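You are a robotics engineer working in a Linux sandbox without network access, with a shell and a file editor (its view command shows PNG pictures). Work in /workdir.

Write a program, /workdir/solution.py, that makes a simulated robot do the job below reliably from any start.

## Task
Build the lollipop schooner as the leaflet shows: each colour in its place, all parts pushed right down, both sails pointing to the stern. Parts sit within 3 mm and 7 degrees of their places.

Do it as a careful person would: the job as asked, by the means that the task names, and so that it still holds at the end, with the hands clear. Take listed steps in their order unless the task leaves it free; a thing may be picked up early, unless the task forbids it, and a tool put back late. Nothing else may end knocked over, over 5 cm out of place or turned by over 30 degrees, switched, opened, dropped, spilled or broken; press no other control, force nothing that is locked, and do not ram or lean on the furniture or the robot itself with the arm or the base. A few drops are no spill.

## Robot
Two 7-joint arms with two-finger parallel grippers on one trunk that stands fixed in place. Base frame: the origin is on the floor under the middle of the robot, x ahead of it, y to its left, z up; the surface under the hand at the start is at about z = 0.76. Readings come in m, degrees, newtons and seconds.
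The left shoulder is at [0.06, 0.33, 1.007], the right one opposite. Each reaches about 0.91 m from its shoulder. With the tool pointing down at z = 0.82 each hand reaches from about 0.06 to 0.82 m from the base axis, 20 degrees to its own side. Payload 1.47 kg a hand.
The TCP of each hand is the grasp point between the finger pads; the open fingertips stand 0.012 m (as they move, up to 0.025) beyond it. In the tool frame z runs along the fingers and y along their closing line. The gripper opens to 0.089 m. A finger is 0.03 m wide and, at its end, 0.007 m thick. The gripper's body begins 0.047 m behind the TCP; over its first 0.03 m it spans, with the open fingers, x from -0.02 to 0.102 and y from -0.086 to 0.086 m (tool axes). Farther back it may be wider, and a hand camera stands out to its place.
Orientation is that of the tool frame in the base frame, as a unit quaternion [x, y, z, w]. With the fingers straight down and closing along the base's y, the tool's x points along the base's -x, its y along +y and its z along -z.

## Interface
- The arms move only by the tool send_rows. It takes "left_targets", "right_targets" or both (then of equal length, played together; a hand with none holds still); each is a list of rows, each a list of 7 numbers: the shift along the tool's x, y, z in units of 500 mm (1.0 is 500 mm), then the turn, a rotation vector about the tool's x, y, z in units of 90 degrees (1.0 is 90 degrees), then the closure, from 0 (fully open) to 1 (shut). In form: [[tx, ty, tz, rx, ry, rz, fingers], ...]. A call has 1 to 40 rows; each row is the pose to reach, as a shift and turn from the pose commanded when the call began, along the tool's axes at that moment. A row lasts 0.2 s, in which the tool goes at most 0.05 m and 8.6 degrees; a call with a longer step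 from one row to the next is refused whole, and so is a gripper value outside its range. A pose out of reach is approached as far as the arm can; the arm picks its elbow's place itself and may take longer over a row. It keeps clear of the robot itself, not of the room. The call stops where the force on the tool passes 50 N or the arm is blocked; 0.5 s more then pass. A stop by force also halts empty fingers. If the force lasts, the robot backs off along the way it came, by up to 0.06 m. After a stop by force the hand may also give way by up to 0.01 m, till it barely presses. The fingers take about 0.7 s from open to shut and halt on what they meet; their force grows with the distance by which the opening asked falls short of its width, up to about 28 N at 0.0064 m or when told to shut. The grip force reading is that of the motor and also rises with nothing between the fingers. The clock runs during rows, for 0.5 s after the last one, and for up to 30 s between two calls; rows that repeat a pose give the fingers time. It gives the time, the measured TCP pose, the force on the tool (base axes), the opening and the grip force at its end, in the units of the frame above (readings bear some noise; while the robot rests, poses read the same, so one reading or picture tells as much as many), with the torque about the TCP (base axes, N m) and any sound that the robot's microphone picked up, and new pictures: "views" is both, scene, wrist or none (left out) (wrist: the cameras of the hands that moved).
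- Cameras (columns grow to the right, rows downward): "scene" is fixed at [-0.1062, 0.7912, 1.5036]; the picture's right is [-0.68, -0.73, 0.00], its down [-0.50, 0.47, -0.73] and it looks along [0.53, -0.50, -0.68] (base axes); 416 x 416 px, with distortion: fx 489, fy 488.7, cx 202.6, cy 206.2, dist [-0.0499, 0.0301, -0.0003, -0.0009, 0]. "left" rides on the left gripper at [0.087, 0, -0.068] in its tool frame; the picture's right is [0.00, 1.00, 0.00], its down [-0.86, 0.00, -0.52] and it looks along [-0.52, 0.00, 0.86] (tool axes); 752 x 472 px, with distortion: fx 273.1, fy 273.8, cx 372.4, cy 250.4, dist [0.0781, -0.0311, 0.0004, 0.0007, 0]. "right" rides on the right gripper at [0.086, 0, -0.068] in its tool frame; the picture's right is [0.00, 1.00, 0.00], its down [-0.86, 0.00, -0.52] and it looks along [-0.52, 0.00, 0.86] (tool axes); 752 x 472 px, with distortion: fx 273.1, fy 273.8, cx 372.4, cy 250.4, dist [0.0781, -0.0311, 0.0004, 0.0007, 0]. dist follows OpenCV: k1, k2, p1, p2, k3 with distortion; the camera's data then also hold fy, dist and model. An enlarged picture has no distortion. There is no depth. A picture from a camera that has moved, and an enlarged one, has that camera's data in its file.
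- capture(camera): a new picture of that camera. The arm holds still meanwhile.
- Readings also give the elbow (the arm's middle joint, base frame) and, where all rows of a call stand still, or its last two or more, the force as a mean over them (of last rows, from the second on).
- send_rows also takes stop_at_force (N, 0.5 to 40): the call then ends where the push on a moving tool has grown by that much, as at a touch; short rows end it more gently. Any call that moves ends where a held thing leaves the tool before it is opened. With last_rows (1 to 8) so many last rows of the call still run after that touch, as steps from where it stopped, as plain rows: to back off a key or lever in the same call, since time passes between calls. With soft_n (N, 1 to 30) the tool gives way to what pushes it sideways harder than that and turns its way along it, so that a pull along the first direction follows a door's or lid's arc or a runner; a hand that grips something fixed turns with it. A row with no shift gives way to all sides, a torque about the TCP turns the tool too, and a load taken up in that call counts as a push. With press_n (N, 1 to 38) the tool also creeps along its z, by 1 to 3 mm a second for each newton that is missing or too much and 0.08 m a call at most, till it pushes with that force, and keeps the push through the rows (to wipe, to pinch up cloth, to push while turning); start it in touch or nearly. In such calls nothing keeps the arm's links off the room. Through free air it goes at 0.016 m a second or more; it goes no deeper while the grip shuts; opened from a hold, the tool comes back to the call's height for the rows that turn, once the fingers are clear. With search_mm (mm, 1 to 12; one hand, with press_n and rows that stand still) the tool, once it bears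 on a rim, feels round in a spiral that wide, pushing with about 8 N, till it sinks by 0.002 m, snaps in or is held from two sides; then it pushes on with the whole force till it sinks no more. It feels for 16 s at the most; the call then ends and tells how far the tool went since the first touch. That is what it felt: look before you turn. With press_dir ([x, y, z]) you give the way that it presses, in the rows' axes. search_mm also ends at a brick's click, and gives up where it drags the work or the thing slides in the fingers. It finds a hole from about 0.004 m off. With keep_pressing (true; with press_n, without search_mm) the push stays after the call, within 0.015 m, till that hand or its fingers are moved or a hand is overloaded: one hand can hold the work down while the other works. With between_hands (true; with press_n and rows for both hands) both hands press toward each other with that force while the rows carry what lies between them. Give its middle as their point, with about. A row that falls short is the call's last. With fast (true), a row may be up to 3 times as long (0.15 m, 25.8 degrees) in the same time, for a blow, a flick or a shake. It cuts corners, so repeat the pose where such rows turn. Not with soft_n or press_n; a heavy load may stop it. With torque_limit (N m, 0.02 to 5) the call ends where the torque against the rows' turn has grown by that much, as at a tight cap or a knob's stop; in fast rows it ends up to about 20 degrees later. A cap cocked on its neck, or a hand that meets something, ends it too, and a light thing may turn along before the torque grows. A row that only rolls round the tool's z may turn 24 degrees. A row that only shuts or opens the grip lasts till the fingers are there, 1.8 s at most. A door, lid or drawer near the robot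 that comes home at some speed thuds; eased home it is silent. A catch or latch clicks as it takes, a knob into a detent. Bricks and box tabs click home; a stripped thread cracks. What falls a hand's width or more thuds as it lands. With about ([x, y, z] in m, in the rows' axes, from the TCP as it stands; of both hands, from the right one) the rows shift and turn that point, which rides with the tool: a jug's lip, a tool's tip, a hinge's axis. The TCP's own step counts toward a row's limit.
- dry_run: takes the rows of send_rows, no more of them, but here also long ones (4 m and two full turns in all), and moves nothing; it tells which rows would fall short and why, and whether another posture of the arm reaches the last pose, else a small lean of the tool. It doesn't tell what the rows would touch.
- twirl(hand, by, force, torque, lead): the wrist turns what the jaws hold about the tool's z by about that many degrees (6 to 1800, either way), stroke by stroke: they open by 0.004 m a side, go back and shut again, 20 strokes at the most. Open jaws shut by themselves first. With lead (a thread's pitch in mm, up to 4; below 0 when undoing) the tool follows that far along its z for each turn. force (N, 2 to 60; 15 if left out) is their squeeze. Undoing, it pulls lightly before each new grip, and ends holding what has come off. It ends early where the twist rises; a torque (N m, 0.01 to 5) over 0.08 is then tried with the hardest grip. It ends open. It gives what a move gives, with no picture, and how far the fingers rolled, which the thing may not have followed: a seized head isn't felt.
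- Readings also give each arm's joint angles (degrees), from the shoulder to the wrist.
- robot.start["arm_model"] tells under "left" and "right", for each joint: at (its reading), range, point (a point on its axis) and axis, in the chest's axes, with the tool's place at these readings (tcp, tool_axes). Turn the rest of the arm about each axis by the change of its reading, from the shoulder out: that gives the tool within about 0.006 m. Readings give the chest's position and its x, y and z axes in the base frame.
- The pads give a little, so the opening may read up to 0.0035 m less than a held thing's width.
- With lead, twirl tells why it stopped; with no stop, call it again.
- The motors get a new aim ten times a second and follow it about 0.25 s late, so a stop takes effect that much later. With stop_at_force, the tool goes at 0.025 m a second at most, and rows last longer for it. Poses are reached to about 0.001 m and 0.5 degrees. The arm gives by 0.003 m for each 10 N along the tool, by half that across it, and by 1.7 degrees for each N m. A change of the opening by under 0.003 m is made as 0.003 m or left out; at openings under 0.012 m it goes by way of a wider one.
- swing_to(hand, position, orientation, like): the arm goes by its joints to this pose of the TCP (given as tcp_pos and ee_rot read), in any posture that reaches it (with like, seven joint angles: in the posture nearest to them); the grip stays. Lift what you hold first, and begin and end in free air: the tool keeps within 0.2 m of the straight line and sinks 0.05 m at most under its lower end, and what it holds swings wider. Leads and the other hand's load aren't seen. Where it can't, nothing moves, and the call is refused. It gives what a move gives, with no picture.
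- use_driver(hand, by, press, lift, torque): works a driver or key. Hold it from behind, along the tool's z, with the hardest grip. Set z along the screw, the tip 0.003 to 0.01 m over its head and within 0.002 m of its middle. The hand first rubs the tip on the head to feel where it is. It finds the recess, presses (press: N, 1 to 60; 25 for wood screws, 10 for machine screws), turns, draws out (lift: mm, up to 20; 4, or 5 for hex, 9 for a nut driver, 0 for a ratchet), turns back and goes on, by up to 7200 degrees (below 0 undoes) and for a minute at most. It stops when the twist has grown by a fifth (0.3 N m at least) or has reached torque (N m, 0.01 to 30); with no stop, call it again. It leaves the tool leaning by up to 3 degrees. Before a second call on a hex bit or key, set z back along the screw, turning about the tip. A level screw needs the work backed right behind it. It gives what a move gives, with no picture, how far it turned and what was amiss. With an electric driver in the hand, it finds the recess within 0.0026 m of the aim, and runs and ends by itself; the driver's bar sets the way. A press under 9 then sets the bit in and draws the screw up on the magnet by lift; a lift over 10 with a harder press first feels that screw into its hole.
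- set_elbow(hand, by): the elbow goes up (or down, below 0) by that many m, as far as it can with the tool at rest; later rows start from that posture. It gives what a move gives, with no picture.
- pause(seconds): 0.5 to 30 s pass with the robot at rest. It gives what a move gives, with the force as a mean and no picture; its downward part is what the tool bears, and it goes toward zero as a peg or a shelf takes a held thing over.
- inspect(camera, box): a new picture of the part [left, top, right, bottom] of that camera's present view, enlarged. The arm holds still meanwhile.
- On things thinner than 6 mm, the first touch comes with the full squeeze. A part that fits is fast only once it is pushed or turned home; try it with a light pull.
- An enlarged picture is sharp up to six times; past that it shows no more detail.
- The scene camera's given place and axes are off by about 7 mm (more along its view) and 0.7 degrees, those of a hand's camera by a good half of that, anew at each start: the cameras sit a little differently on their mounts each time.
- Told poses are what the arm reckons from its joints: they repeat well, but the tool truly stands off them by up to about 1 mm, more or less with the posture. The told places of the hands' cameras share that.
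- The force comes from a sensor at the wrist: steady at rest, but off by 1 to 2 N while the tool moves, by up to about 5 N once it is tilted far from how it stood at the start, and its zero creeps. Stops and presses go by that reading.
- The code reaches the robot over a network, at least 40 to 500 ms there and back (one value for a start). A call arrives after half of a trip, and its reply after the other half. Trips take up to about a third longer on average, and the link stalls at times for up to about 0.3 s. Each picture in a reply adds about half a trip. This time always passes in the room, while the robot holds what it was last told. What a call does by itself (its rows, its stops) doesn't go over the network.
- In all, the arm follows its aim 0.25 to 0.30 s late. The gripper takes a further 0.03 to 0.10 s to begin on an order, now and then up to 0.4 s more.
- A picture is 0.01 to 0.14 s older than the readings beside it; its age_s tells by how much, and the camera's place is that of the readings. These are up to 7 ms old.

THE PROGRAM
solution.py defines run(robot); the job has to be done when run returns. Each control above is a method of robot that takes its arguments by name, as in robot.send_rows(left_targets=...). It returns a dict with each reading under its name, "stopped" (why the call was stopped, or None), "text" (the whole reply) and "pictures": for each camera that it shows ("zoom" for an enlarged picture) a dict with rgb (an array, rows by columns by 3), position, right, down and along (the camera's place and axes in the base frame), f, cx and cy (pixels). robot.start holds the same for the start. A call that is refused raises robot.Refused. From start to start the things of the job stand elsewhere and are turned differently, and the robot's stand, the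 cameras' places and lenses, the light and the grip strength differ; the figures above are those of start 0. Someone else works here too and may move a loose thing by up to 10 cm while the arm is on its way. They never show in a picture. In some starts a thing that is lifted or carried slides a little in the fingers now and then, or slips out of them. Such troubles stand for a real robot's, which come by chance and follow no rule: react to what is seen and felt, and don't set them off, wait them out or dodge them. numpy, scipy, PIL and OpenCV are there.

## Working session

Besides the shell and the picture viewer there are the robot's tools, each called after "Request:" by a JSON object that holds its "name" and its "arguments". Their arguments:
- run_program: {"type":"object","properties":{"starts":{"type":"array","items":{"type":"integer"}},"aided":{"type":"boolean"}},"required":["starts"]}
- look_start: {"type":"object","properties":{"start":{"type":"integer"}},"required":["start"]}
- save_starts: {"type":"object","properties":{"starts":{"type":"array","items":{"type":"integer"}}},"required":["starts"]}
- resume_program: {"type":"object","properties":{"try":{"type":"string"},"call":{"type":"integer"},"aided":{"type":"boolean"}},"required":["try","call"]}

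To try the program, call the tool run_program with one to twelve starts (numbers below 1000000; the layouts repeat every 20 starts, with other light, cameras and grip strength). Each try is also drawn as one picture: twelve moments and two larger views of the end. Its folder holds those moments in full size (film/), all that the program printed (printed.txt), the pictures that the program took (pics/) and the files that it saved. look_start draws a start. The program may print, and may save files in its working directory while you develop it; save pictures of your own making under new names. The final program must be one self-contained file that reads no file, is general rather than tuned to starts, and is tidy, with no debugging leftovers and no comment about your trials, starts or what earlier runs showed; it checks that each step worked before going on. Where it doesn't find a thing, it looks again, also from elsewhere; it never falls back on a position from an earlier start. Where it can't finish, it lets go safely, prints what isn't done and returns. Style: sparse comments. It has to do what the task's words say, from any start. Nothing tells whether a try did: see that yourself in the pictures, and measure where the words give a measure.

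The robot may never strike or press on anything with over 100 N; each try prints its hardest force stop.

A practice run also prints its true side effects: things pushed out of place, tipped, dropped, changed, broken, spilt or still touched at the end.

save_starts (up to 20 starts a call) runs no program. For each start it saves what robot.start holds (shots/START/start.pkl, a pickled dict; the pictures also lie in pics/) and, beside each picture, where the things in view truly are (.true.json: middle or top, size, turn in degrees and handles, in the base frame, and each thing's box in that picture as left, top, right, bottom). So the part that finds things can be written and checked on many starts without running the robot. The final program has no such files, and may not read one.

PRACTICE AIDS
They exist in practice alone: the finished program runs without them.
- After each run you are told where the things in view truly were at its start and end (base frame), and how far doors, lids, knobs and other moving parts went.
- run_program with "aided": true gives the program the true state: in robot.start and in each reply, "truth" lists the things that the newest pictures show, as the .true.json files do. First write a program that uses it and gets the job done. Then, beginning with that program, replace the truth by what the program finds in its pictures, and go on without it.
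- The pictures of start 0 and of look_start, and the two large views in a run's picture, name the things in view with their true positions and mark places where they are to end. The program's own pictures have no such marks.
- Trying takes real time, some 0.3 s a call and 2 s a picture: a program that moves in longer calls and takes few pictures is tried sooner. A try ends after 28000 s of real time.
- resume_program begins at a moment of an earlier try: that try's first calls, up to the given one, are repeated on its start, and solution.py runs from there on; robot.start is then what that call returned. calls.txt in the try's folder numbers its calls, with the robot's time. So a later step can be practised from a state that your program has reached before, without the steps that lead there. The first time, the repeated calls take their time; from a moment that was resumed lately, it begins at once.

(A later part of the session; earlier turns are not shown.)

```bash
cd /workdir; cat src/e_room.py src/f_arm.py
```

```text
# ---------------------------------------------------------------- the room

CELL, CORNER, GRID = 0.004, np.array([0.1, -0.75]), np.array([225, 450])


class Room:
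    """The table, the things of the job and the clutter around them."""

    def __init__(self):
        self.table, self.front = 0.76, 0.0
        self.things = []
        self.inside = np.full(GRID, 0.15)

    def depth(self, points):
        """How far inside the clutter's outline the points lie."""
        cell = np.clip(((points[..., :2] - CORNER) / CELL).astype(int), 0, GRID - 1)
        return self.inside[cell[..., 0], cell[..., 1]]

    def ground(self, points):
        """Distance from the table and from the clutter, which is taken to rise steeply from where it begins."""
        inside, height = self.depth(points), points[..., 2] - self.table
        top = 0.28 + 4 * np.maximum(inside - 0.15, 0)
        return np.minimum(height, np.maximum((height - 0.02 - 2.5 * inside) / 2.7, height - top))

    def clearance(self, shape, poses, things, limit=0.02):
        best = np.clip(self.ground(apply(poses, shape.corners)).min(1), 0, limit)
        k = np.flatnonzero(best > 0)
        best[k] = np.minimum(best[k], clearance(shape, poses[k], things, limit))
        return best

    def find(self, kind):
        return [t for t in self.things if t.kind == kind]


class Relief:
    """The height of the hull and the boards round a place, with their holes and without their pins."""

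    def __init__(self, room, things, centre, radius):
        self.corner, self.count = centre[:2] - radius, int(radius / MM)
        eye, z = np.r_[centre[:2], 8.0], np.full((self.count,) * 2, room.table)
        rays = unit(np.dstack([self.corner + 2 * MM * (np.indices(z.shape).transpose(1, 2, 0) + 0.5), z]) - eye).reshape(-1, 3)
        far, colour = (room.table - eye[2]) / rays[:, 2], np.zeros(len(rays), int)
        for thing in (t for t in things if t.kind in SEATS):
            thing.cast(eye, rays, far, colour)
        top = cv2.morphologyEx((eye[2] + far * rays[:, 2]).reshape(z.shape), cv2.MORPH_OPEN, np.ones((7, 7)))
        holes = cv2.dilate((colour == DARK).reshape(z.shape).astype(np.uint8), np.ones((3, 3)))
        self.top = np.maximum(cv2.erode(top, np.ones((2, 2))) - 0.025 * holes, room.table)

    def height_over(self, points):
        cell = np.clip(((points[..., :2] - self.corner) / (2 * MM)).astype(int), 0, self.count - 1)
        return points[..., 2] - self.top[cell[..., 0], cell[..., 1]]


# ---------------------------------------------------------------- arms

SPAN, BALL = 0.0888, 26 * MM
LINK_RADII = np.array([0.085, 0.08, 0.08, 0.09, 0.065, 0.06, 0.06, 0.06, 0.07, 0.055])
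MARGIN = 0.012


class Arm:
    def __init__(self, robot, side, room):
        self.robot, self.side, self.room = robot, side, room
        start = robot.start
        self.chain = Chain(start['arm_model'][side], pose(start['chest position'], np.transpose(start['chest axes'])))
        self.other = self.load = self.grip = self.pinch = None
        self.berth = 3.2
        self.foot = Thing('stand', pose(self.chain.shoulder), Shape([Piece(rod(100, -300, 0, sides=12), ANY, True)], 60))
        self.realm = Thing('stand', self.foot.T, Shape([Piece(rod(120, -300, 330, sides=12), ANY, True)], 60))
        self.read(start)
        self.closure = float(np.clip(1 - self.width / SPAN, 0, 1))
        self.lens = start['pictures'][side]
        self.told_mount = self.mount = inv(self.T) @ camera_pose(self.lens)
        self.balance = np.ones(3, np.float32)

    def read(self, reply, expected=None):
        told = pose(reply[self.side + '_tcp_pos'], Rotation.from_quat(reply[self.side + '_ee_rot']).as_matrix())
        as_expected = expected is not None and np.less(gap(told, expected), (1.5 * MM, 0.4)).all()
        self.T = expected if as_expected else told
        self.q = np.radians(reply[self.side + '_joint angles'])
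        self.width = reply[self.side + '_gripper_width']
        self.force, self.squeeze = np.array(reply[self.side + '_ft_force']), reply[self.side + '_finger_force']
        self.carry()

    def carry(self):
        if self.load:
            self.load.T = self.T @ self.grip

    def hold(self, thing):
        self.load, self.grip = thing, thing and inv(self.T) @ thing.T

    # -------- what is in the way

    def links(self, points, axes):
        """Centres of the balls that cover the arm."""
        shoulder, upper, wrist = points[:, 1], points[:, 2], points[:, 5]
        forearm = [wrist - d * axes[:, 4] for d in (0.32, 0.24, 0.16, 0.08)]
        return np.stack([shoulder, (shoulder + upper) / 2, upper, points[:, 3], *forearm, wrist, points[:, 6]], 1)

    def hand(self, T=None, width=None):
        width = self.width if width is None else width
        return Thing('hand', self.T if T is None else T, hand_shape(round(max(width, 0), 4)), self.berth)

    def body(self, q=None, width=None):
        T, points, axes = self.chain.forward(self.q if q is None else q)
        balls = [Thing('arm', pose(c), ball_shape(r), self.berth) for c, r in zip(self.links(points, axes)[0], LINK_RADII)]
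        return balls + [self.hand(None if q is None else T[0], width)]

    def link_clearance(self, q, things):
        centres = self.links(*self.chain.forward(q)[1:])[:, 2:]
        gaps = [(t.distance(centres, 0.1 + 0.02 * t.berth) - LINK_RADII[2:]) / t.berth for t in things]
        return np.min([self.room.ground(centres) - LINK_RADII[2:], *gaps], (0, 2))

    def obstacles(self):
        return [t for t in self.room.things if t is not self.load] + self.other.body() + [self.foot, self.other.foot]

    def clearance(self, q, things):
        T = self.chain.forward(q)[0]
        gaps = [self.room.clearance(self.hand().shape, T, things), self.link_clearance(q, things)]
        if self.load:
            gaps.append(self.room.clearance(self.load.shape, T @ self.grip, things))
        return np.min(gaps, 0)

    def posture(self, T, things, through=(), near=None):
        """A posture at T from which the poses `through` can be reached in straight lines, and its cost."""
        Q, cost = self.chain.postures(T)
        if near is not None:
            cost = cost + ((Q - near) ** 2) @ [0.12, 0.1, 0.12, 0.1, 0.12, 0.1, 0.03]
        order = np.argsort(cost)[:60]
        if len(order):
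            order = order[self.link_clearance(Q[order], things) > MARGIN + 3 * MM][:24:2]
        if len(order):
            Q, cost = Q[order], cost[order]
            for target in through:
                ends, ok = self.chain.track(np.tile(target, (len(Q), 1, 1)), Q)
                ok &= self.link_clearance(ends, things) > MARGIN / 2
                cost = cost + np.where(ok, np.maximum(0, self.chain.strain(ends) - self.chain.strain(Q)), np.inf)
            if np.isfinite(cost.min()):
                return Q[cost.argmin()], cost.min()
        return (None, np.inf) if near is None else self.posture(T, things, through)

    def passable(self, a, b, things, over_table):
        T = self.chain.forward(np.linspace(a, b, 9))[0]
        if over_table and T[:, 0, 3].min() < min(self.room.front + 0.04, T[0, 0, 3] - 0.01, T[-1, 0, 3] - 0.01):
            return False
        length = norm(np.diff(apply(T, [[0, 0, 0.12], [0.11, 0, -0.08], [0, 0, -0.25]]), axis=0), axis=2).max(1).sum()
        share = np.linspace(0, 1, int(length / 0.015) + 2)
        gaps = self.clearance(a + share[:, None] * (b - a), things)
        first, last = gaps[[0, -1]] - 0.2 * np.abs(gaps[[0, -1]])
        need = np.minimum(first + 0.15 * share * length, last + 0.15 * (1 - share) * length)
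        return (gaps >= np.minimum(MARGIN, need)).all()

    def route(self, goal):
        """Postures that lead to the goal past everything; a load is kept over the table if it can be."""
        things = self.obstacles()
        if self.passable(self.q, goal, things, bool(self.load)):
            return [goal]
        for over_table in (bool(self.load), False):
            share = np.clip(RNG.uniform(-0.3, 1.3, (90, 1)), 0, 1)
            seeds = self.q + share * (goal - self.q) + RNG.normal(size=(90, 7)) * (0.08 + 1.2 * share * (1 - share))
            poses, ends = self.chain.forward(seeds)[0], self.chain.forward([self.q, goal])[0][:, :3, 3]
            poses[:, :3, 3] += RNG.random((90, 1)) * (ends[0] + share * (ends[1] - ends[0]) - poses[:, :3, 3])
            lifts = RNG.uniform(0.03, 0.28, (90, 1)) * (Z + 0.35 * RNG.normal(size=(90, 3)))
            vias = self.chain.track(moved(poses, lifts), seeds)[0]
            vias = vias[np.isfinite(self.chain.strain(vias)) & (self.clearance(vias, things) > 1.3 * MARGIN)]
            nodes = np.vstack([self.q, goal, vias])
            marks = np.hstack([self.chain.forward(nodes)[0][:, :3, 3], 0.08 * nodes])
            lengths, known = norm(marks - marks[:, None], axis=2) ** 1.5 + 0.02, set()
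            lengths[0, 1] = 0.01
            for _ in range(70):
                before, path = dijkstra(lengths, indices=0, return_predecessors=True)[1], [1]
                while path[0] > 0:
                    path.insert(0, before[path[0]])
                if path[0] < 0:
                    break
                for i, j in set(zip(path, path[1:])) - known:
                    if not self.passable(nodes[i], nodes[j], things, over_table):
                        lengths[i, j] = lengths[j, i] = np.inf
                        break
                    known.add((i, j))
                else:
                    return nodes[path[1:]]
        return []

    # -------- moves

    def rows(self, poses, **options):
        """Sends the poses as rows; returns why the call was stopped, if it was."""
        steps = [inv(self.T) @ T for T in poses]
        rows = [[*(D[:3, 3] / 0.5).tolist(), *(rotvec(D[:3, :3]) * 2 / np.pi).tolist(), self.closure] for D in steps]
        reply = self.robot.send_rows(**{self.side + '_targets': rows}, **options)
        self.read(reply, None if reply['stopped'] or 'press_n' in options else poses[-1])
        return reply['stopped']

    def line(self, *stops, step=0.02, **options):
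        poses = []
        for a, b in zip((self.T,) + stops, stops):
            shift, degrees = gap(a, b)
            count = int(max(shift / step, degrees / 6, degrees * 0.001 / step)) + 1
            poses += [blend(a, b, k / count) for k in range(1, count + 1)]
        poses.append(stops[-1])
        for k in range(0, len(poses), 40):
            stopped = self.rows(poses[k:k + 40], **options)
            if stopped:
                return stopped
        return None

    def open(self, width):
        closure = float(np.clip(1 - width / SPAN, 0, 1))
        change = abs(closure - self.closure) * SPAN
        if 0.4 * MM < change < 3.2 * MM:
            self.open(width + 7 * MM)
        if change > 0.4 * MM:
            self.closure = closure
            if self.rows([self.T]):
                self.rows([self.T])

    def shut(self, width):
        """Grips something this wide: a lollipop's ball gently, all else firmly."""
        self.open(width - 2.8 * MM if width == BALL else 0)
        if not self.grasps(width):
            self.rows([self.T] * 3)
        return self.grasps(width)

    def grasps(self, width):
        return max(width - 4 * MM, 0.2 * width) < self.width < width + 2.5 * MM and self.squeeze > 1

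    def swing(self, q, splits=0):
        """Goes straight through joint space, in pieces that the robot takes no detour for; says whether it got there."""
        poses = self.chain.forward(np.linspace(self.q, q, 15))[0]
        T, track = poses[-1], poses[:, :3, 3]
        sag, bow = min(track[0, 2], track[-1, 2]) - track[:, 2].min(), norm(track - np.linspace(track[0], track[-1], 15), axis=1).max()
        if splits < 4 and (np.abs(q - self.q).max() > (1.0 if self.load else 2.2) or sag > 0.035 or bow > 0.15):
            return self.swing((self.q + q) / 2, splits + 1) and self.swing(q, splits + 1)
        try:
            reply = self.robot.swing_to(hand=self.side, position=T[:3, 3].tolist(), like=np.degrees(q).tolist(),
                                        orientation=Rotation.from_matrix(T[:3, :3]).as_quat().tolist())
        except self.robot.Refused:
            if splits < 4:
                return self.swing((self.q + q) / 2, splits + 2) and self.swing(q, splits + 2)
            self.line(*poses[2::2], step=0.005, stop_at_force=8)
            return np.less(gap(self.T, T), (0.01, 3)).all() and np.abs(q - self.q).max() < 0.4
        self.read(reply)
        if reply['stopped']:
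            raise Trouble(f'the {self.side} arm was stopped on its way')
        return True

    def back_out(self):
        """Leaves a tight spot by feel, in the direction with the most room; says whether it moved."""
        things = self.obstacles()
        if self.clearance([self.q], things)[0] > 2 * MM:
            return False
        shifts = 0.05 * unit(np.vstack([Z, -self.T[:3, 2], Z + RNG.normal(size=(40, 3))]))
        poses = np.array([shifted(self.T, share * shift) for shift in shifts for share in (0.1, 0.25, 0.5, 0.75, 1)])
        Q, ok = self.chain.track(poses, np.tile(self.q, (len(poses), 1)))
        gaps = np.where(ok, self.clearance(Q, things), -1).reshape(len(shifts), -1)
        best = np.minimum(gaps, 5 * MM).sum(1).argmax()
        return gaps[best, -1] > 3 * MM and not self.line(shifted(self.T, shifts[best]), step=0.005, stop_at_force=5)

    def reach(self, q):
        """Goes to the posture if there is a clear way. Where the robot balks, the other arm gets a wider berth."""
        path = self.route(q)
        if not len(path) and self.back_out():
            path = self.route(q)
        if all(self.swing(via) for via in path):
            return len(path) > 0
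        self.other.berth = min(self.other.berth + 0.4, 5)
        return False

    def travel(self, q):
        """Goes to the posture, with the other arm out of the way if need be."""
        ahead = self.body(q)
        if self.other.clearance([self.other.q], ahead)[0] > MARGIN and self.reach(q):
            return
        for via in (q, (self.q + q) / 2):
            ahead += self.body(via)
            self.dismiss_other(ahead)
            if self.reach(q):
                return
        raise Trouble(f'no clear way for the {self.side} arm')

    def dismiss_other(self, keep_off=()):
        if not self.other.park(keep_off):
            self.park()
            self.other.park(keep_off)

    def bodies(self, poses):
        """The arm as it will stand at these tool poses, going there in straight lines."""
        Q = self.chain.track(np.array(poses), np.tile(self.q, (len(poses), 1)))[0]
        return [thing for q in Q for thing in self.body(q, self.width + 0.02)]

    def make_room(self, poses):
        ahead = self.bodies(poses)
        if self.other.clearance([self.other.q], ahead)[0] < MARGIN:
            self.other.park(ahead)

    def park(self, keep_off=()):
        """Goes to its own side, high over the table."""
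        sign, things = np.sign(self.chain.shoulder[1]), self.obstacles() + list(keep_off)
        if sign * self.T[1, 3] > 0.48 and self.T[2, 3] > self.room.table + 0.35 and self.clearance([self.q], things)[0] > 1.5 * MARGIN:
            return True
        for places in (((0.36, 0.62, 0.36), (0.36, 0.5, 0.36)), ((0.25, 0.76, 0.4), (0.34, 0.62, 0.5), (0.36, 0.3, 0.46))):
            poses = [frame([x, sign * y, self.room.table + z], -Z, level(a)) for x, y, z in places for a in range(0, 360, 60)]
            options = [self.posture(T, things, near=self.q) for T in poses]
            options = [o for o in options if o[0] is not None and self.clearance([o[0]], things)[0] > 1.3 * MARGIN]
            if any(self.reach(q) for q, _ in sorted(options, key=lambda o: o[1])[:3]):
                return True
        return False

    # -------- pictures

    def camera(self, T=None):
        T = self.T if T is None else T
        return Camera(self.lens, T @ self.mount, [self.hand(T)] + self.other.body())

    def picture(self, points=None):
        """The whole view, or the part of it that holds the points."""
        if points is None:
            picture = self.robot.capture(camera=self.side)['pictures'][self.side]
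        else:
            size, local = self.camera().size, apply(inv(self.T @ self.mount), points)
            local = np.clip(local / np.maximum(local[:, 2:], 1e-3), -1.4, 1.4)
            uv = np.clip(cv2.projectPoints(local, 0 * Z, 0 * Z, *lens_of(self.lens))[0][:, 0], 0, size)
            half = size / 2 * np.clip(((np.ptp(uv, axis=0) + 12) / size).max(), 1 / 6, 1)
            middle = np.clip((uv.min(0) + uv.max(0)) / 2, half, size - half)
            window = np.r_[middle - half, middle + half].astype(int).tolist()
            picture = self.robot.inspect(camera=self.side, box=window)['pictures']['zoom']
        self.T = camera_pose(picture) @ inv(self.told_mount)
        self.carry()
        return View(picture, self.T @ self.mount, [self.hand()] + self.other.body(), self)

    def viewpoints(self, target, distances, penalty):
        """Costs and tool poses for seeing the target, cheapest first; `penalty` rates directions from it to the camera."""
        options = []
        for rise, bearing in itertools.product((20, 32, 45, 58, 72), range(0, 360, 24)):
            way = level(bearing, rise)
            cost = penalty(way)
            for roll, aim in itertools.product(range(0, 360, 45), (-4, 18)) if cost < 6 else []:
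                C = frame(target, -way, -Z) @ turn(Z, roll) @ turn(X, -aim) @ inv(self.mount)
                lean = (angle(C[:3, 2], -Z) / 60) ** 2
                for k, distance in enumerate(distances) if lean < 2 else []:
                    T = shifted(C, way * distance)
                    if 0.25 < norm(T[:3, 3] - 0.25 * T[:3, 2] - self.chain.shoulder) < 0.66:
                        options.append((cost + 0.4 * k + lean + 2 * norm(T[:3, 3] - self.T[:3, 3]), T))
        return sorted(options, key=lambda o: o[0])

    def look_at(self, points, distances, penalty, hiders, keep_off=()):
        """Brings the camera to where it sees the points, if it can."""
        target, things = points.mean(0), self.obstacles() + list(keep_off)
        options = self.viewpoints(target, distances, penalty)

        def hidden(T):
            return 8 * (1 - self.camera(T).sees(points, hiders).mean())

        for _ in range(4):
            away, lowest, best = self.camera().eye - target, 12, None
            if 0.8 * min(distances) < norm(away) < 1.1 * max(distances) and self.clearance([self.q], things)[0] > MARGIN:
                lowest, best = min((lowest, best), (penalty(unit(away)) + hidden(self.T), self.q), key=lambda o: o[0])
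            for k in range(0, len(options), 60):
                batch = [o for o in options[k:k + 60] if o[0] < lowest]
                if not batch:
                    break
                for (cost, T), room in zip(batch, self.room.clearance(self.hand().shape, np.array([T for _, T in batch]), things)):
                    if room > 0.018 and len(self.chain.postures(T, 15)[0]) and (cost := cost + hidden(T)) < lowest:
                        q, strain = self.posture(T, things, near=self.q)
                        if cost + 0.5 * strain < lowest:
                            lowest, best = cost + 0.5 * strain, q
            if best is None or best is self.q or self.reach(best):
                return best is not None
            barred = self.chain.forward(best)[0][0]
            options = [o for o in options if norm((backed(o[1], 0.1) - backed(barred, 0.1))[:3, 3]) > 0.14]
        return False
```

```bash
cd /workdir; cat src/i_plan.py
```

```text
# ---------------------------------------------------------------- choosing how to hold a part

# Closing direction; width, middle and reach of the faces gripped, and spacing of the pinches (mm); a cost.
PATCHES = {
    'rudder': [(Y, 14, (-6, 0, 8), 19, 3, 0), (Y, 6, (-29, 0, -24), 14, 3, 0.6),
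               (X, 38, (-6, 0, 8), 8, 2, 0.3), (X, 24, (-29, 0, -30), 8, 2, 0)],
    'cabin': [(Y, 42, (0, 0, 24), 27, 4, 0), (X, 54, (0, 0, 24), 21, 4, 0.3)],
    'lifebuoy': [(level(a), 40, (0, 0, 0), 5, 3, 0) for a in range(0, 90, 15)] + [(Z, 12, (15, 0, 0), 6, 4, 1.5)],
    'mast': [(Y, 10, (0, 0, 97), 52, 6, 0), (Y, 16, (0, 0, 22), 22, 5, 0)],
    'lollipop': [(level(90, rise), 26, (0, 0, 0), 3, 3, rise / 40 - 1.5) for rise in (0, 25, 50)] + [(Y, 4, (0, 0, -39), 25, 3, 0.3)],
    'sail': [(Y, 3.4, (-40, 0, 42), 42, 6, 0), (Y, 18, (0, 0, 25), 25, 5, 0.3), (Z, 50, (0, 0, 25), 9, 3, 1.5)],
    'pennant': [(level(a), 14, (0, 0, 10), 10, 3, abs(a - 90) / 100) for a in (60, 90, 120)]
    + [(Y, 2, (-23, 0, 10), 16, 3, 0.8), (Z, 21, (0, 0, 10.5), 7, 3, 1)]}
GAPE, STANDOFF = 10 * MM, 0.055

Pinches = collections.namedtuple('Pinches', 'tools widths costs families')
Choice = collections.namedtuple('Choice', 'cost arm width tool poses')


def symmetries(kind):
    """The turns that leave the part looking the same."""
    count = 24 if SHAPES[kind].round else {'cabin': 2, 'lifebuoy': 4}.get(kind, 1)
    turns = [turn(Z, 360 * k / count) for k in range(count)]
    return np.array(turns + [T @ turn(X, 180) for T in turns if kind == 'lifebuoy'])


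def nearest_like(kind, goal, T):
    """The pose that is as good as `goal` and turned least from T."""
    if SHAPES[kind].round:
        return frame(goal[:3, 3], goal[:3, 2], T[:3, 1])
    return min(goal @ symmetries(kind), key=lambda G: gap(G, T)[1])


@functools.cache
def pinches_of(kind):
    """Tool poses, in the part's frame, at which the pads get a good hold on it."""
    def plane(half, spacing):
        count = int(half / spacing)
        return spacing * MM * np.mgrid[-count:count + 1, 0:1, -count:count + 1].reshape(3, -1).T

    shape, rows = SHAPES[kind], []
    surface = np.vstack([shape.skin[:, :3], shape.cloud])
    margin = (5 if shape.round else 1.5) * MM
    for number, (closing, width, middle, reach, spacing, cost) in enumerate(PATCHES[kind.split()[-1]]):
        base, width = frame(np.array(middle) * MM, X if closing[2] else -Z, closing), width * MM
        patch, spots = plane(reach, max(1, spacing - 3)), plane(1.2 * reach + 15, spacing) + MM * Z
        patch = patch[np.max([shape.distance(apply(base, patch + s * Y * width / 2), 0.01) for s in (-1, 1)], 0) < 0.35 * MM]
        proud = apply(inv(base), surface)
        proud = proud[np.abs(np.abs(proud[:, 1]) - width / 2 - 0.0117) < 0.011] * [1, 0, 1]
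        proud = proud[thin_out(proud, 1.5 * MM)]
        for degrees in range(0, 181 if shape.round and not closing[2] else 360, 15):
            R = turn(Y, degrees)
            inner, outer = (points @ R[:3, :3] - spots[:, None] for points in (patch, proud))
            clash = ((np.abs(outer[..., 0]) < 0.0155 + margin) & (outer[..., 2] < margin)).any(1)
            covered = (np.abs(inner[..., 0]) < 0.0138) & (np.abs(inner[..., 2] + 0.0195) < 0.018) & ~clash[:, None]
            for k in np.flatnonzero(covered.any(1)):
                points = inner[k, covered[k]]
                size, (x, _, z), contact = norm(points.std(0)) / MM, points.mean(0), apply(base, patch[covered[k]].mean(0))
                if size > 2.1 and z > -0.022 and (abs(x) < 0.005 or (abs(x) < 0.011 and z > -0.009)):
                    price = cost + 7 / size ** 2 + 15 * abs(x) - 1.5 * MM / z + 8 * norm(contact[:2])
                    rows += [(base @ R @ pose(spots[k] - tip_reach(width) * Z) @ turn(Z, flip), width, price,
                              (number, degrees, flip, contact[2] // 0.025)) for flip in (0, 180)]
    tools, widths, costs, families = map(np.array, zip(*rows))
    return Pinches(tools, widths, costs, np.unique(families, axis=0, return_inverse=True)[1].ravel())


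def pinch_of(arm):
    return Pinches(inv(arm.grip)[None], np.array([arm.pinch]), np.zeros(1), np.zeros(1, int))


def fingertips(width):
    return np.array(box((-0.0155, 0.0155), (-width / 2 - 0.007, width / 2 + 0.007), (tip_reach(width),)))


class Site:
    """A pose at which a hand is to take or leave a part, and what each pinch would cost there.

    The part comes or goes over a vertical stretch `lift`. It may be let go up to `slack` too high.
    """

    def __init__(self, arms, part, T, pinches, lift, slack=None, margin=2 * MM):
        self.arms, self.room, self.pinches, self.lift, self.margin = arms, arms[0].room, pinches, lift, margin
        self.gape = 5 * margin
        self.things = [t for t in self.room.things if t is not part]
        self.part, self.leaving = Thing(part.kind, T), slack is not None
        self.poses = poses = T @ symmetries(part.kind) @ pinches.tools[:, None]
        tilt = angle(poses[..., :3, 2], -Z)
        cost = np.where(tilt < 100, (tilt / 65) ** 2, np.inf)
        relief = Relief(self.room, self.things, T[:3, 3], 0.26)
        for width in np.unique(pinches.widths):
            k = np.isfinite(cost) & (pinches.widths == width)[:, None]
            tips = np.vstack([fingertips(width), fingertips(width + self.gape)])
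            short = np.maximum(0, 0.9 * margin - relief.height_over(apply(poses[k], tips)).min(1))
            cost[k] += np.where(short > (slack or 1.5 * MM), np.inf, 60 * short)
            poses[k] = moved(poses[k], short[:, None] * Z)
        k = np.isfinite(cost)
        keys = np.round(poses[k][:, :3, :3] * 20 + 0.123).reshape(-1, 9) @ 41.0 ** np.arange(9)
        self.rough, self.attitude = cost, np.full(cost.shape, -1)
        _, firsts, self.attitude[k] = np.unique(keys, return_index=True, return_inverse=True)
        self.strain = np.array([[0.4 * arm.chain.postures(P, 10)[1].min(initial=np.inf) for P in poses[k][firsts]] + [np.inf]
                                for arm in arms])
        self.tried = np.zeros(self.strain.shape, bool)
        self.extra = np.full(cost.shape, np.nan)
        self.doubt = np.zeros((pinches.families.max() + 1, cost.shape[1]))

    def costs(self):
        return self.rough + self.strain[:, self.attitude] + np.where(np.isnan(self.extra), self.doubt[self.pinches.families], self.extra)

    def crowding(self, poses, width):
        """What it costs that the hand comes near other things, shut and lifting or open and backing off."""
        shut, wide = hand_shape(round(width, 4)), hand_shape(round(width + self.gape, 4))
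        stages = [(wide, -share * STANDOFF * poses[:, :3, 2], 1 + 3 * share) for share in (0, 0.35, 0.7, 1)]
        stages += [(shut, share * self.lift * Z, 1 + share) for share in (0, 0.3, 0.6, 1)]
        room, things = np.full(len(poses), 0.008), self.things + [self.arms[0].realm, self.arms[0].other.realm]
        for shape, shifts, need in stages:
            k = room >= self.margin
            P = moved(poses, shifts)[k]
            room[k] = np.minimum(room[k], self.room.clearance(shape, P, things, 0.008 * need) / need + 0.5 * MM)
        k = room >= self.margin
        room[k] *= clearance(wide, poses[k], [self.part], 0.002) > 0.0005
        return np.where(room >= self.margin, 0.003 / np.maximum(room, self.margin) - 0.375, np.inf)

    def check(self, a, i, j):
        """The true costs of arms a with pinches i in their symmetric forms j."""
        new, attitudes = np.isnan(self.extra[i, j]), self.attitude[i, j]
        for width in np.unique(self.pinches.widths[i[new]]):
            k = new & (self.pinches.widths[i] == width)
            self.extra[i[k], j[k]] = extra = self.crowding(self.poses[i[k], j[k]], width)
            np.add.at(self.doubt, (self.pinches.families[i[k]], j[k]), np.where(np.isinf(extra), 0.1, 0.15))
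        for k in np.flatnonzero(np.isfinite(self.extra[i, j])):
            key = a[k], attitudes[k]
            if not self.tried[key]:
                self.tried[key] = True
                self.strain[key] = 0.4 * self.approach(self.arms[a[k]], self.poses[i[k], j[k]])[1]
        return self.rough[i, j] + self.strain[a, attitudes] + self.extra[i, j]

    def approach(self, arm, T, near=None):
        """A posture from which the arm can do its straight moves round the tool pose T, and its cost."""
        stops = [backed(T, STANDOFF), T, shifted(T, self.lift * Z)]
        first, *others = stops[::-1] if self.leaving else stops
        return arm.posture(first, self.things + [arm.foot, arm.other.realm], others, near)

    def widest(self, arm):
        """How much the hand can open where it stands."""
        gapes = [g for g in (GAPE, 0.7 * GAPE) if clearance(arm.hand(width=arm.pinch + g).shape, arm.T[None], self.things)[0] > MM]
        return max(gapes, default=self.gape)

    def handy(self, arm):
        """For the one pinch that the arm has: the best posture to begin from."""
        j = np.flatnonzero(np.isfinite(self.costs()[0, 0]))
        costs = self.check(0 * j, 0 * j, j)
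        options = [(cost, *self.approach(arm, self.poses[0, k], arm.q)) for cost, k in zip(costs, j) if np.isfinite(cost)]
        return min(options, key=lambda o: o[0] + 0.3 * o[2], default=(0, None))[1]


def choose(pinches, sites, wanted=25, rounds=30):
    """Ways to serve all the sites with one pinch, cheapest first."""
    arms, found = sites[0].arms, []
    spent = np.zeros((len(arms), len(pinches.costs)))
    for turn_ in range(rounds):
        costs = [site.costs() for site in sites]
        total = spent + pinches.costs + sum(c.min(2) for c in costs) - RNG.gumbel(0, 0.2, spent.shape)
        order = np.argsort(total, axis=None)[:40 + 6 * turn_]
        a, i = np.unravel_index(order[np.isfinite(total.flat[order])], total.shape)
        if not len(i) or (len(found) >= wanted and turn_ > 2):
            break
        variants = [c[a, i].argmin(1) for c in costs]
        total = pinches.costs[i] + sum(site.check(a, i, j) for site, j in zip(sites, variants))
        for k in np.flatnonzero(np.isfinite(total)):
            spent[a[k], pinches.families == pinches.families[i[k]]] += 0.3
            spent[a[k], i[k]] = np.inf
            found.append(Choice(total[k], arms[a[k]], pinches.widths[i[k]], pinches.tools[i[k]],
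                                [site.poses[i[k], j[k]] for site, j in zip(sites, variants)]))
    return sorted(found, key=lambda choice: choice.cost)


def varied(choices):
    """The choices in order of cost, but with like ones put off."""
    counts, ranked = collections.Counter(), []
    for c in choices:
        key = (c.arm.side, c.width, *np.round(c.tool[:3, 2] * 2), *np.round(apply(c.tool, 0.024 * Z) / 0.008))
        ranked.append((c.cost + 1.5 * counts[key], c))
        counts[key] += 1
    return [c for _, c in sorted(ranked, key=lambda o: o[0])]


def reachable(choice, sites):
    return all(site.approach(choice.arm, T)[0] is not None for site, T in zip(sites, choice.poses))


def handover_room(tools, width, held, held_width):
    """How near the taking hand, at each of the tool poses, comes to the giving one."""
    wide, giver = hand_shape(round(width + GAPE, 4)), Thing('hand', held, hand_shape(round(held_width, 4)))
    opened = [Thing('hand', backed(held, d), hand_shape(round(held_width + GAPE, 4))) for d in (0, 0.02)]
    room = clearance(wide, tools, [giver], 0.008)
    for shape, shift, things in ((hand_shape(round(width, 4)), 0, opened), (wide, 0.02, [giver]), (wide, STANDOFF, [giver])):
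        k = room > 0
        room[k] = np.minimum(room[k], clearance(shape, moved(tools[k], -shift * tools[k, :3, 2]), things, 0.008))
    return room


class Handover(Site):
    """The other hand as a site: it holds the part with tool pose `held`. Poses are in the part's frame."""

    def __init__(self, target, giver, held, held_width):
        self.arms, self.pinches, self.held, self.held_width = target.arms, target.pinches, held, held_width
        self.poses = symmetries(target.part.kind) @ self.pinches.tools[:, None]
        apart = angle(self.poses[..., :3, 2], held[:3, 2])
        self.rough = np.where(apart > 55, (apart / 100 - 1) ** 2, np.inf)
        self.strain = np.array([[np.inf if arm is giver else 0] for arm in self.arms])
        self.attitude, self.tried = np.zeros(apart.shape, int), np.ones(self.strain.shape, bool)
        self.extra, self.doubt = np.full(apart.shape, np.nan), np.zeros(target.doubt.shape)

    def crowding(self, poses, width):
        room = handover_room(poses, width, self.held, self.held_width)
        return np.where(room > 2.8 * MM, 0.006 / np.maximum(room, MM) - 0.75, np.inf)


def handovers(target, giver, part, held, held_width):
    """Yields choices for the other hand that serve the target, with the postures in which the hands meet."""
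    if 'lollipop' in part.kind:  # It breaks between two hands.
        return
    for choice in choose(target.pinches, [target, Handover(target, giver, held, held_width)], 8, 14)[:8]:
        if postures := reachable(choice, [target]) and meeting(giver, part, held, choice.poses[1]):
            yield choice, postures


def meeting(giver, part, held, tool):
    """Postures in which one arm holds the part out and the other stands ready to take it."""
    taker, room = giver.other, giver.room
    things = [t for t in room.things if t is not part] + [giver.foot, taker.foot]
    a, b = held[:3, 2], tool[:3, 2]
    middle = frame((held[:3, 3] + tool[:3, 3]) / 2, a + b - 0.05 * (held[:3, 0] + tool[:3, 0]), a - b)
    across = unit(taker.chain.shoulder - giver.chain.shoulder)
    options = []
    for _ in range(150):
        spot = np.array([max(room.front + RNG.uniform(0.09, 0.2), 0.36), RNG.uniform(-0.2, 0.3), room.table + RNG.uniform(0.12, 0.33)])
        T = frame(spot, -Z, across) @ twist(np.r_[0, 0, 0, RNG.normal(0, [0.3, 0.4, 0.5])]) @ inv(middle)
        cost = sum(arm.chain.postures(T @ G, 10)[1].min(initial=np.inf) for arm, G in ((giver, held), (taker, tool)))
        options.append((cost + 8 * spot[2], T))
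    for cost, T in sorted((o for o in options if np.isfinite(o[0])), key=lambda o: o[0])[:25]:
        stops = [[T @ G, backed(T @ G, STANDOFF)] for G in (held, tool)]
        if min(room.clearance(hand_shape(0.04), np.concatenate(stops), things, 0.03).min(),
               room.clearance(part.shape, T[None], things, 0.03)[0]) < 0.025:
            continue
        give = giver.posture(stops[0][0], things + [taker.realm], stops[0][1:], giver.q)[0]
        if give is not None:
            take = taker.posture(stops[1][1], things + giver.body(give)[:-1], stops[1][:1], taker.q)[0]
            if take is not None and arms_apart(giver, give, stops[0], take, stops[1]):
                return give, take
    return None


def arms_apart(giver, give, giving, take, taking):
    """Whether each arm keeps off the other's hand while the taker closes in and the giver backs off."""
    giver_at, giver_back = giver.chain.track(np.array(giving), [give] * 2)[0]
    taker_at, taker_back = giver.other.chain.track(np.array(taking), [take] * 2)[0]
    return all(min(giver.link_clearance([a], giver.other.body(b))[0], giver.other.link_clearance([b], giver.body(a))[0]) > MARGIN / 3
               for a, b in ((giver_at, taker_back), (giver_at, taker_at), (giver_back, taker_at)))


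def free_space(room, part, poses):
    """For each pose of the lying part, in what share of the ways it could slide without meeting anything."""
    others = [t for t in room.things if t is not part]
    free, total = np.ones((8, len(poses)), bool), 0
    for distance in (4, 9, 15, 23):
        slid = np.array([moved(poses, MM * (distance * level(a) + 3 * Z)) for a in range(0, 360, 45)])[free]
        on_table = apply(slid, [part.shape.middle])[:, 0, 0] > room.front
        free[free] = (room.clearance(part.shape, slid, others, MM) > 0) & on_table
        total = total + free.mean(0) / 4
    return total


def resting_places(room, part, downs):
    """Poses in which the part touches a free, flat spot with one of its directions `downs` down, the best first."""
    model, centre = Model(part.kind), np.array([room.front + 0.2, part.middle[1] / 2 + 0.05, 0])
    poses = np.array([pose(centre + RNG.uniform(-1, 1, 3) * [0.15, 0.45, 0]) @ turn(Z, RNG.uniform(0, 360))
                      @ aligning(down, -Z) @ pose(-model.centre) for down in RNG.choice(downs, 1500)])
    relief, points = Relief(room, room.things, centre, 0.6), apply(poses, model.rim)
    poses = moved(poses, -relief.height_over(points).min(1)[:, None] * Z)
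    ground = -relief.height_over(round_about(points, 0.008).reshape(len(poses), -1, 3) * [1, 1, 0])
    flat = (np.ptp(ground, axis=1) < MM) & (ground[:, 0] < room.table + 0.012) & (points[..., 0].min(1) > room.front + 0.04)
    poses = poses[flat & (room.depth(points).max(1) < -0.04)][:120]
    merit = free_space(room, part, poses)
    poses, merit = poses[merit > 0.7], merit[merit > 0.7]
    return poses[np.argsort(norm(poses[:, :2, 3] - part.middle[:2], axis=1) - 4 * merit - 0.5 * poses[:, 2, 2])]


def tools_behind(part, way):
    """Poses of the shut fingers just behind the part, for a push along `way`, and their costs."""
    hand, centre, heights = hand_shape(0), apply(part.T, Model(part.kind).centre), apply(part.T, part.shape.corners)[:, 2]
    tools, costs = [], []
    for rise, aside, lean, yaw in itertools.product(np.arange(1, min(np.ptp(heights) / MM - 2, 24), 1.5), (0, 6, -6), (0, 20), range(0, 360, 90)):
        tip = frame(np.r_[centre[:2], heights.min() + (rise + lean / 8) * MM], -Z, way) @ turn(X, lean)
        tools.append(tip @ pose([aside * MM, 0, -tip_reach(0)]) @ turn(Z, yaw))
        costs.append(rise / 12 + abs(aside) / 10 + lean / 60 + (yaw % 180) / 200)
    k = clearance(hand, np.array(tools), [part], MM) <= 0
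    tools, back = np.array(tools)[k], np.zeros((k.sum(), 1))
    for step in (part.shape.radius + 0.03) / 2 ** np.arange(1, 8):
        back += step * (clearance(hand, moved(tools, -(back + step) * way), [part], 3 * MM) < 2 * MM)[:, None]
    return moved(tools, -(back + step) * way), np.array(costs)[k]


def ways_to_push(arms, part):
    """Yields an arm, its posture, a pose of its shut fingers behind the part and a shift that takes it into the open."""
    room, others = arms[0].room, [t for t in arms[0].room.things if t is not part]
    shifts = np.array([d * level(a) for d in (0.012, 0.02, 0.032) for a in range(0, 360, 20)])
    here = np.tile(part.T, (len(shifts), 1, 1))
    clear = np.all([room.clearance(part.shape, moved(here, s * shifts + 3 * MM * Z), others, MM) > 0 for s in (0.3, 0.6, 1)], 0)
    clear &= part.middle[0] + shifts[:, 0] > room.front + 0.015
    merit = free_space(room, part, moved(here, shifts)) - 3 * norm(shifts, axis=1) + RNG.normal(0, 0.03, len(shifts))
    for shift in shifts[clear][np.argsort(-merit[clear])]:
        tools, costs = tools_behind(part, unit(shift))
        shift = shift + 3 * MM * unit(shift)
        gaps = np.min([room.clearance(hand_shape(0), moved(tools, d), others, 4 * MM) for d in (0 * Z, shift / 2, shift, 0.025 * Z, 0.05 * Z)], 0)
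        k = gaps > 1.5 * MM
        for T in tools[k][np.argsort((costs - gaps / (4 * MM))[k])][:20]:
            through = [T, shifted(T, shift)]
            options = [(*arm.posture(shifted(T, 0.05 * Z), others + [arm.foot, arm.other.realm], through, arm.q), arm) for arm in arms]
            q, _, arm = min(options, key=lambda o: o[1])
            if q is not None:
                yield arm, q, T, shift
```

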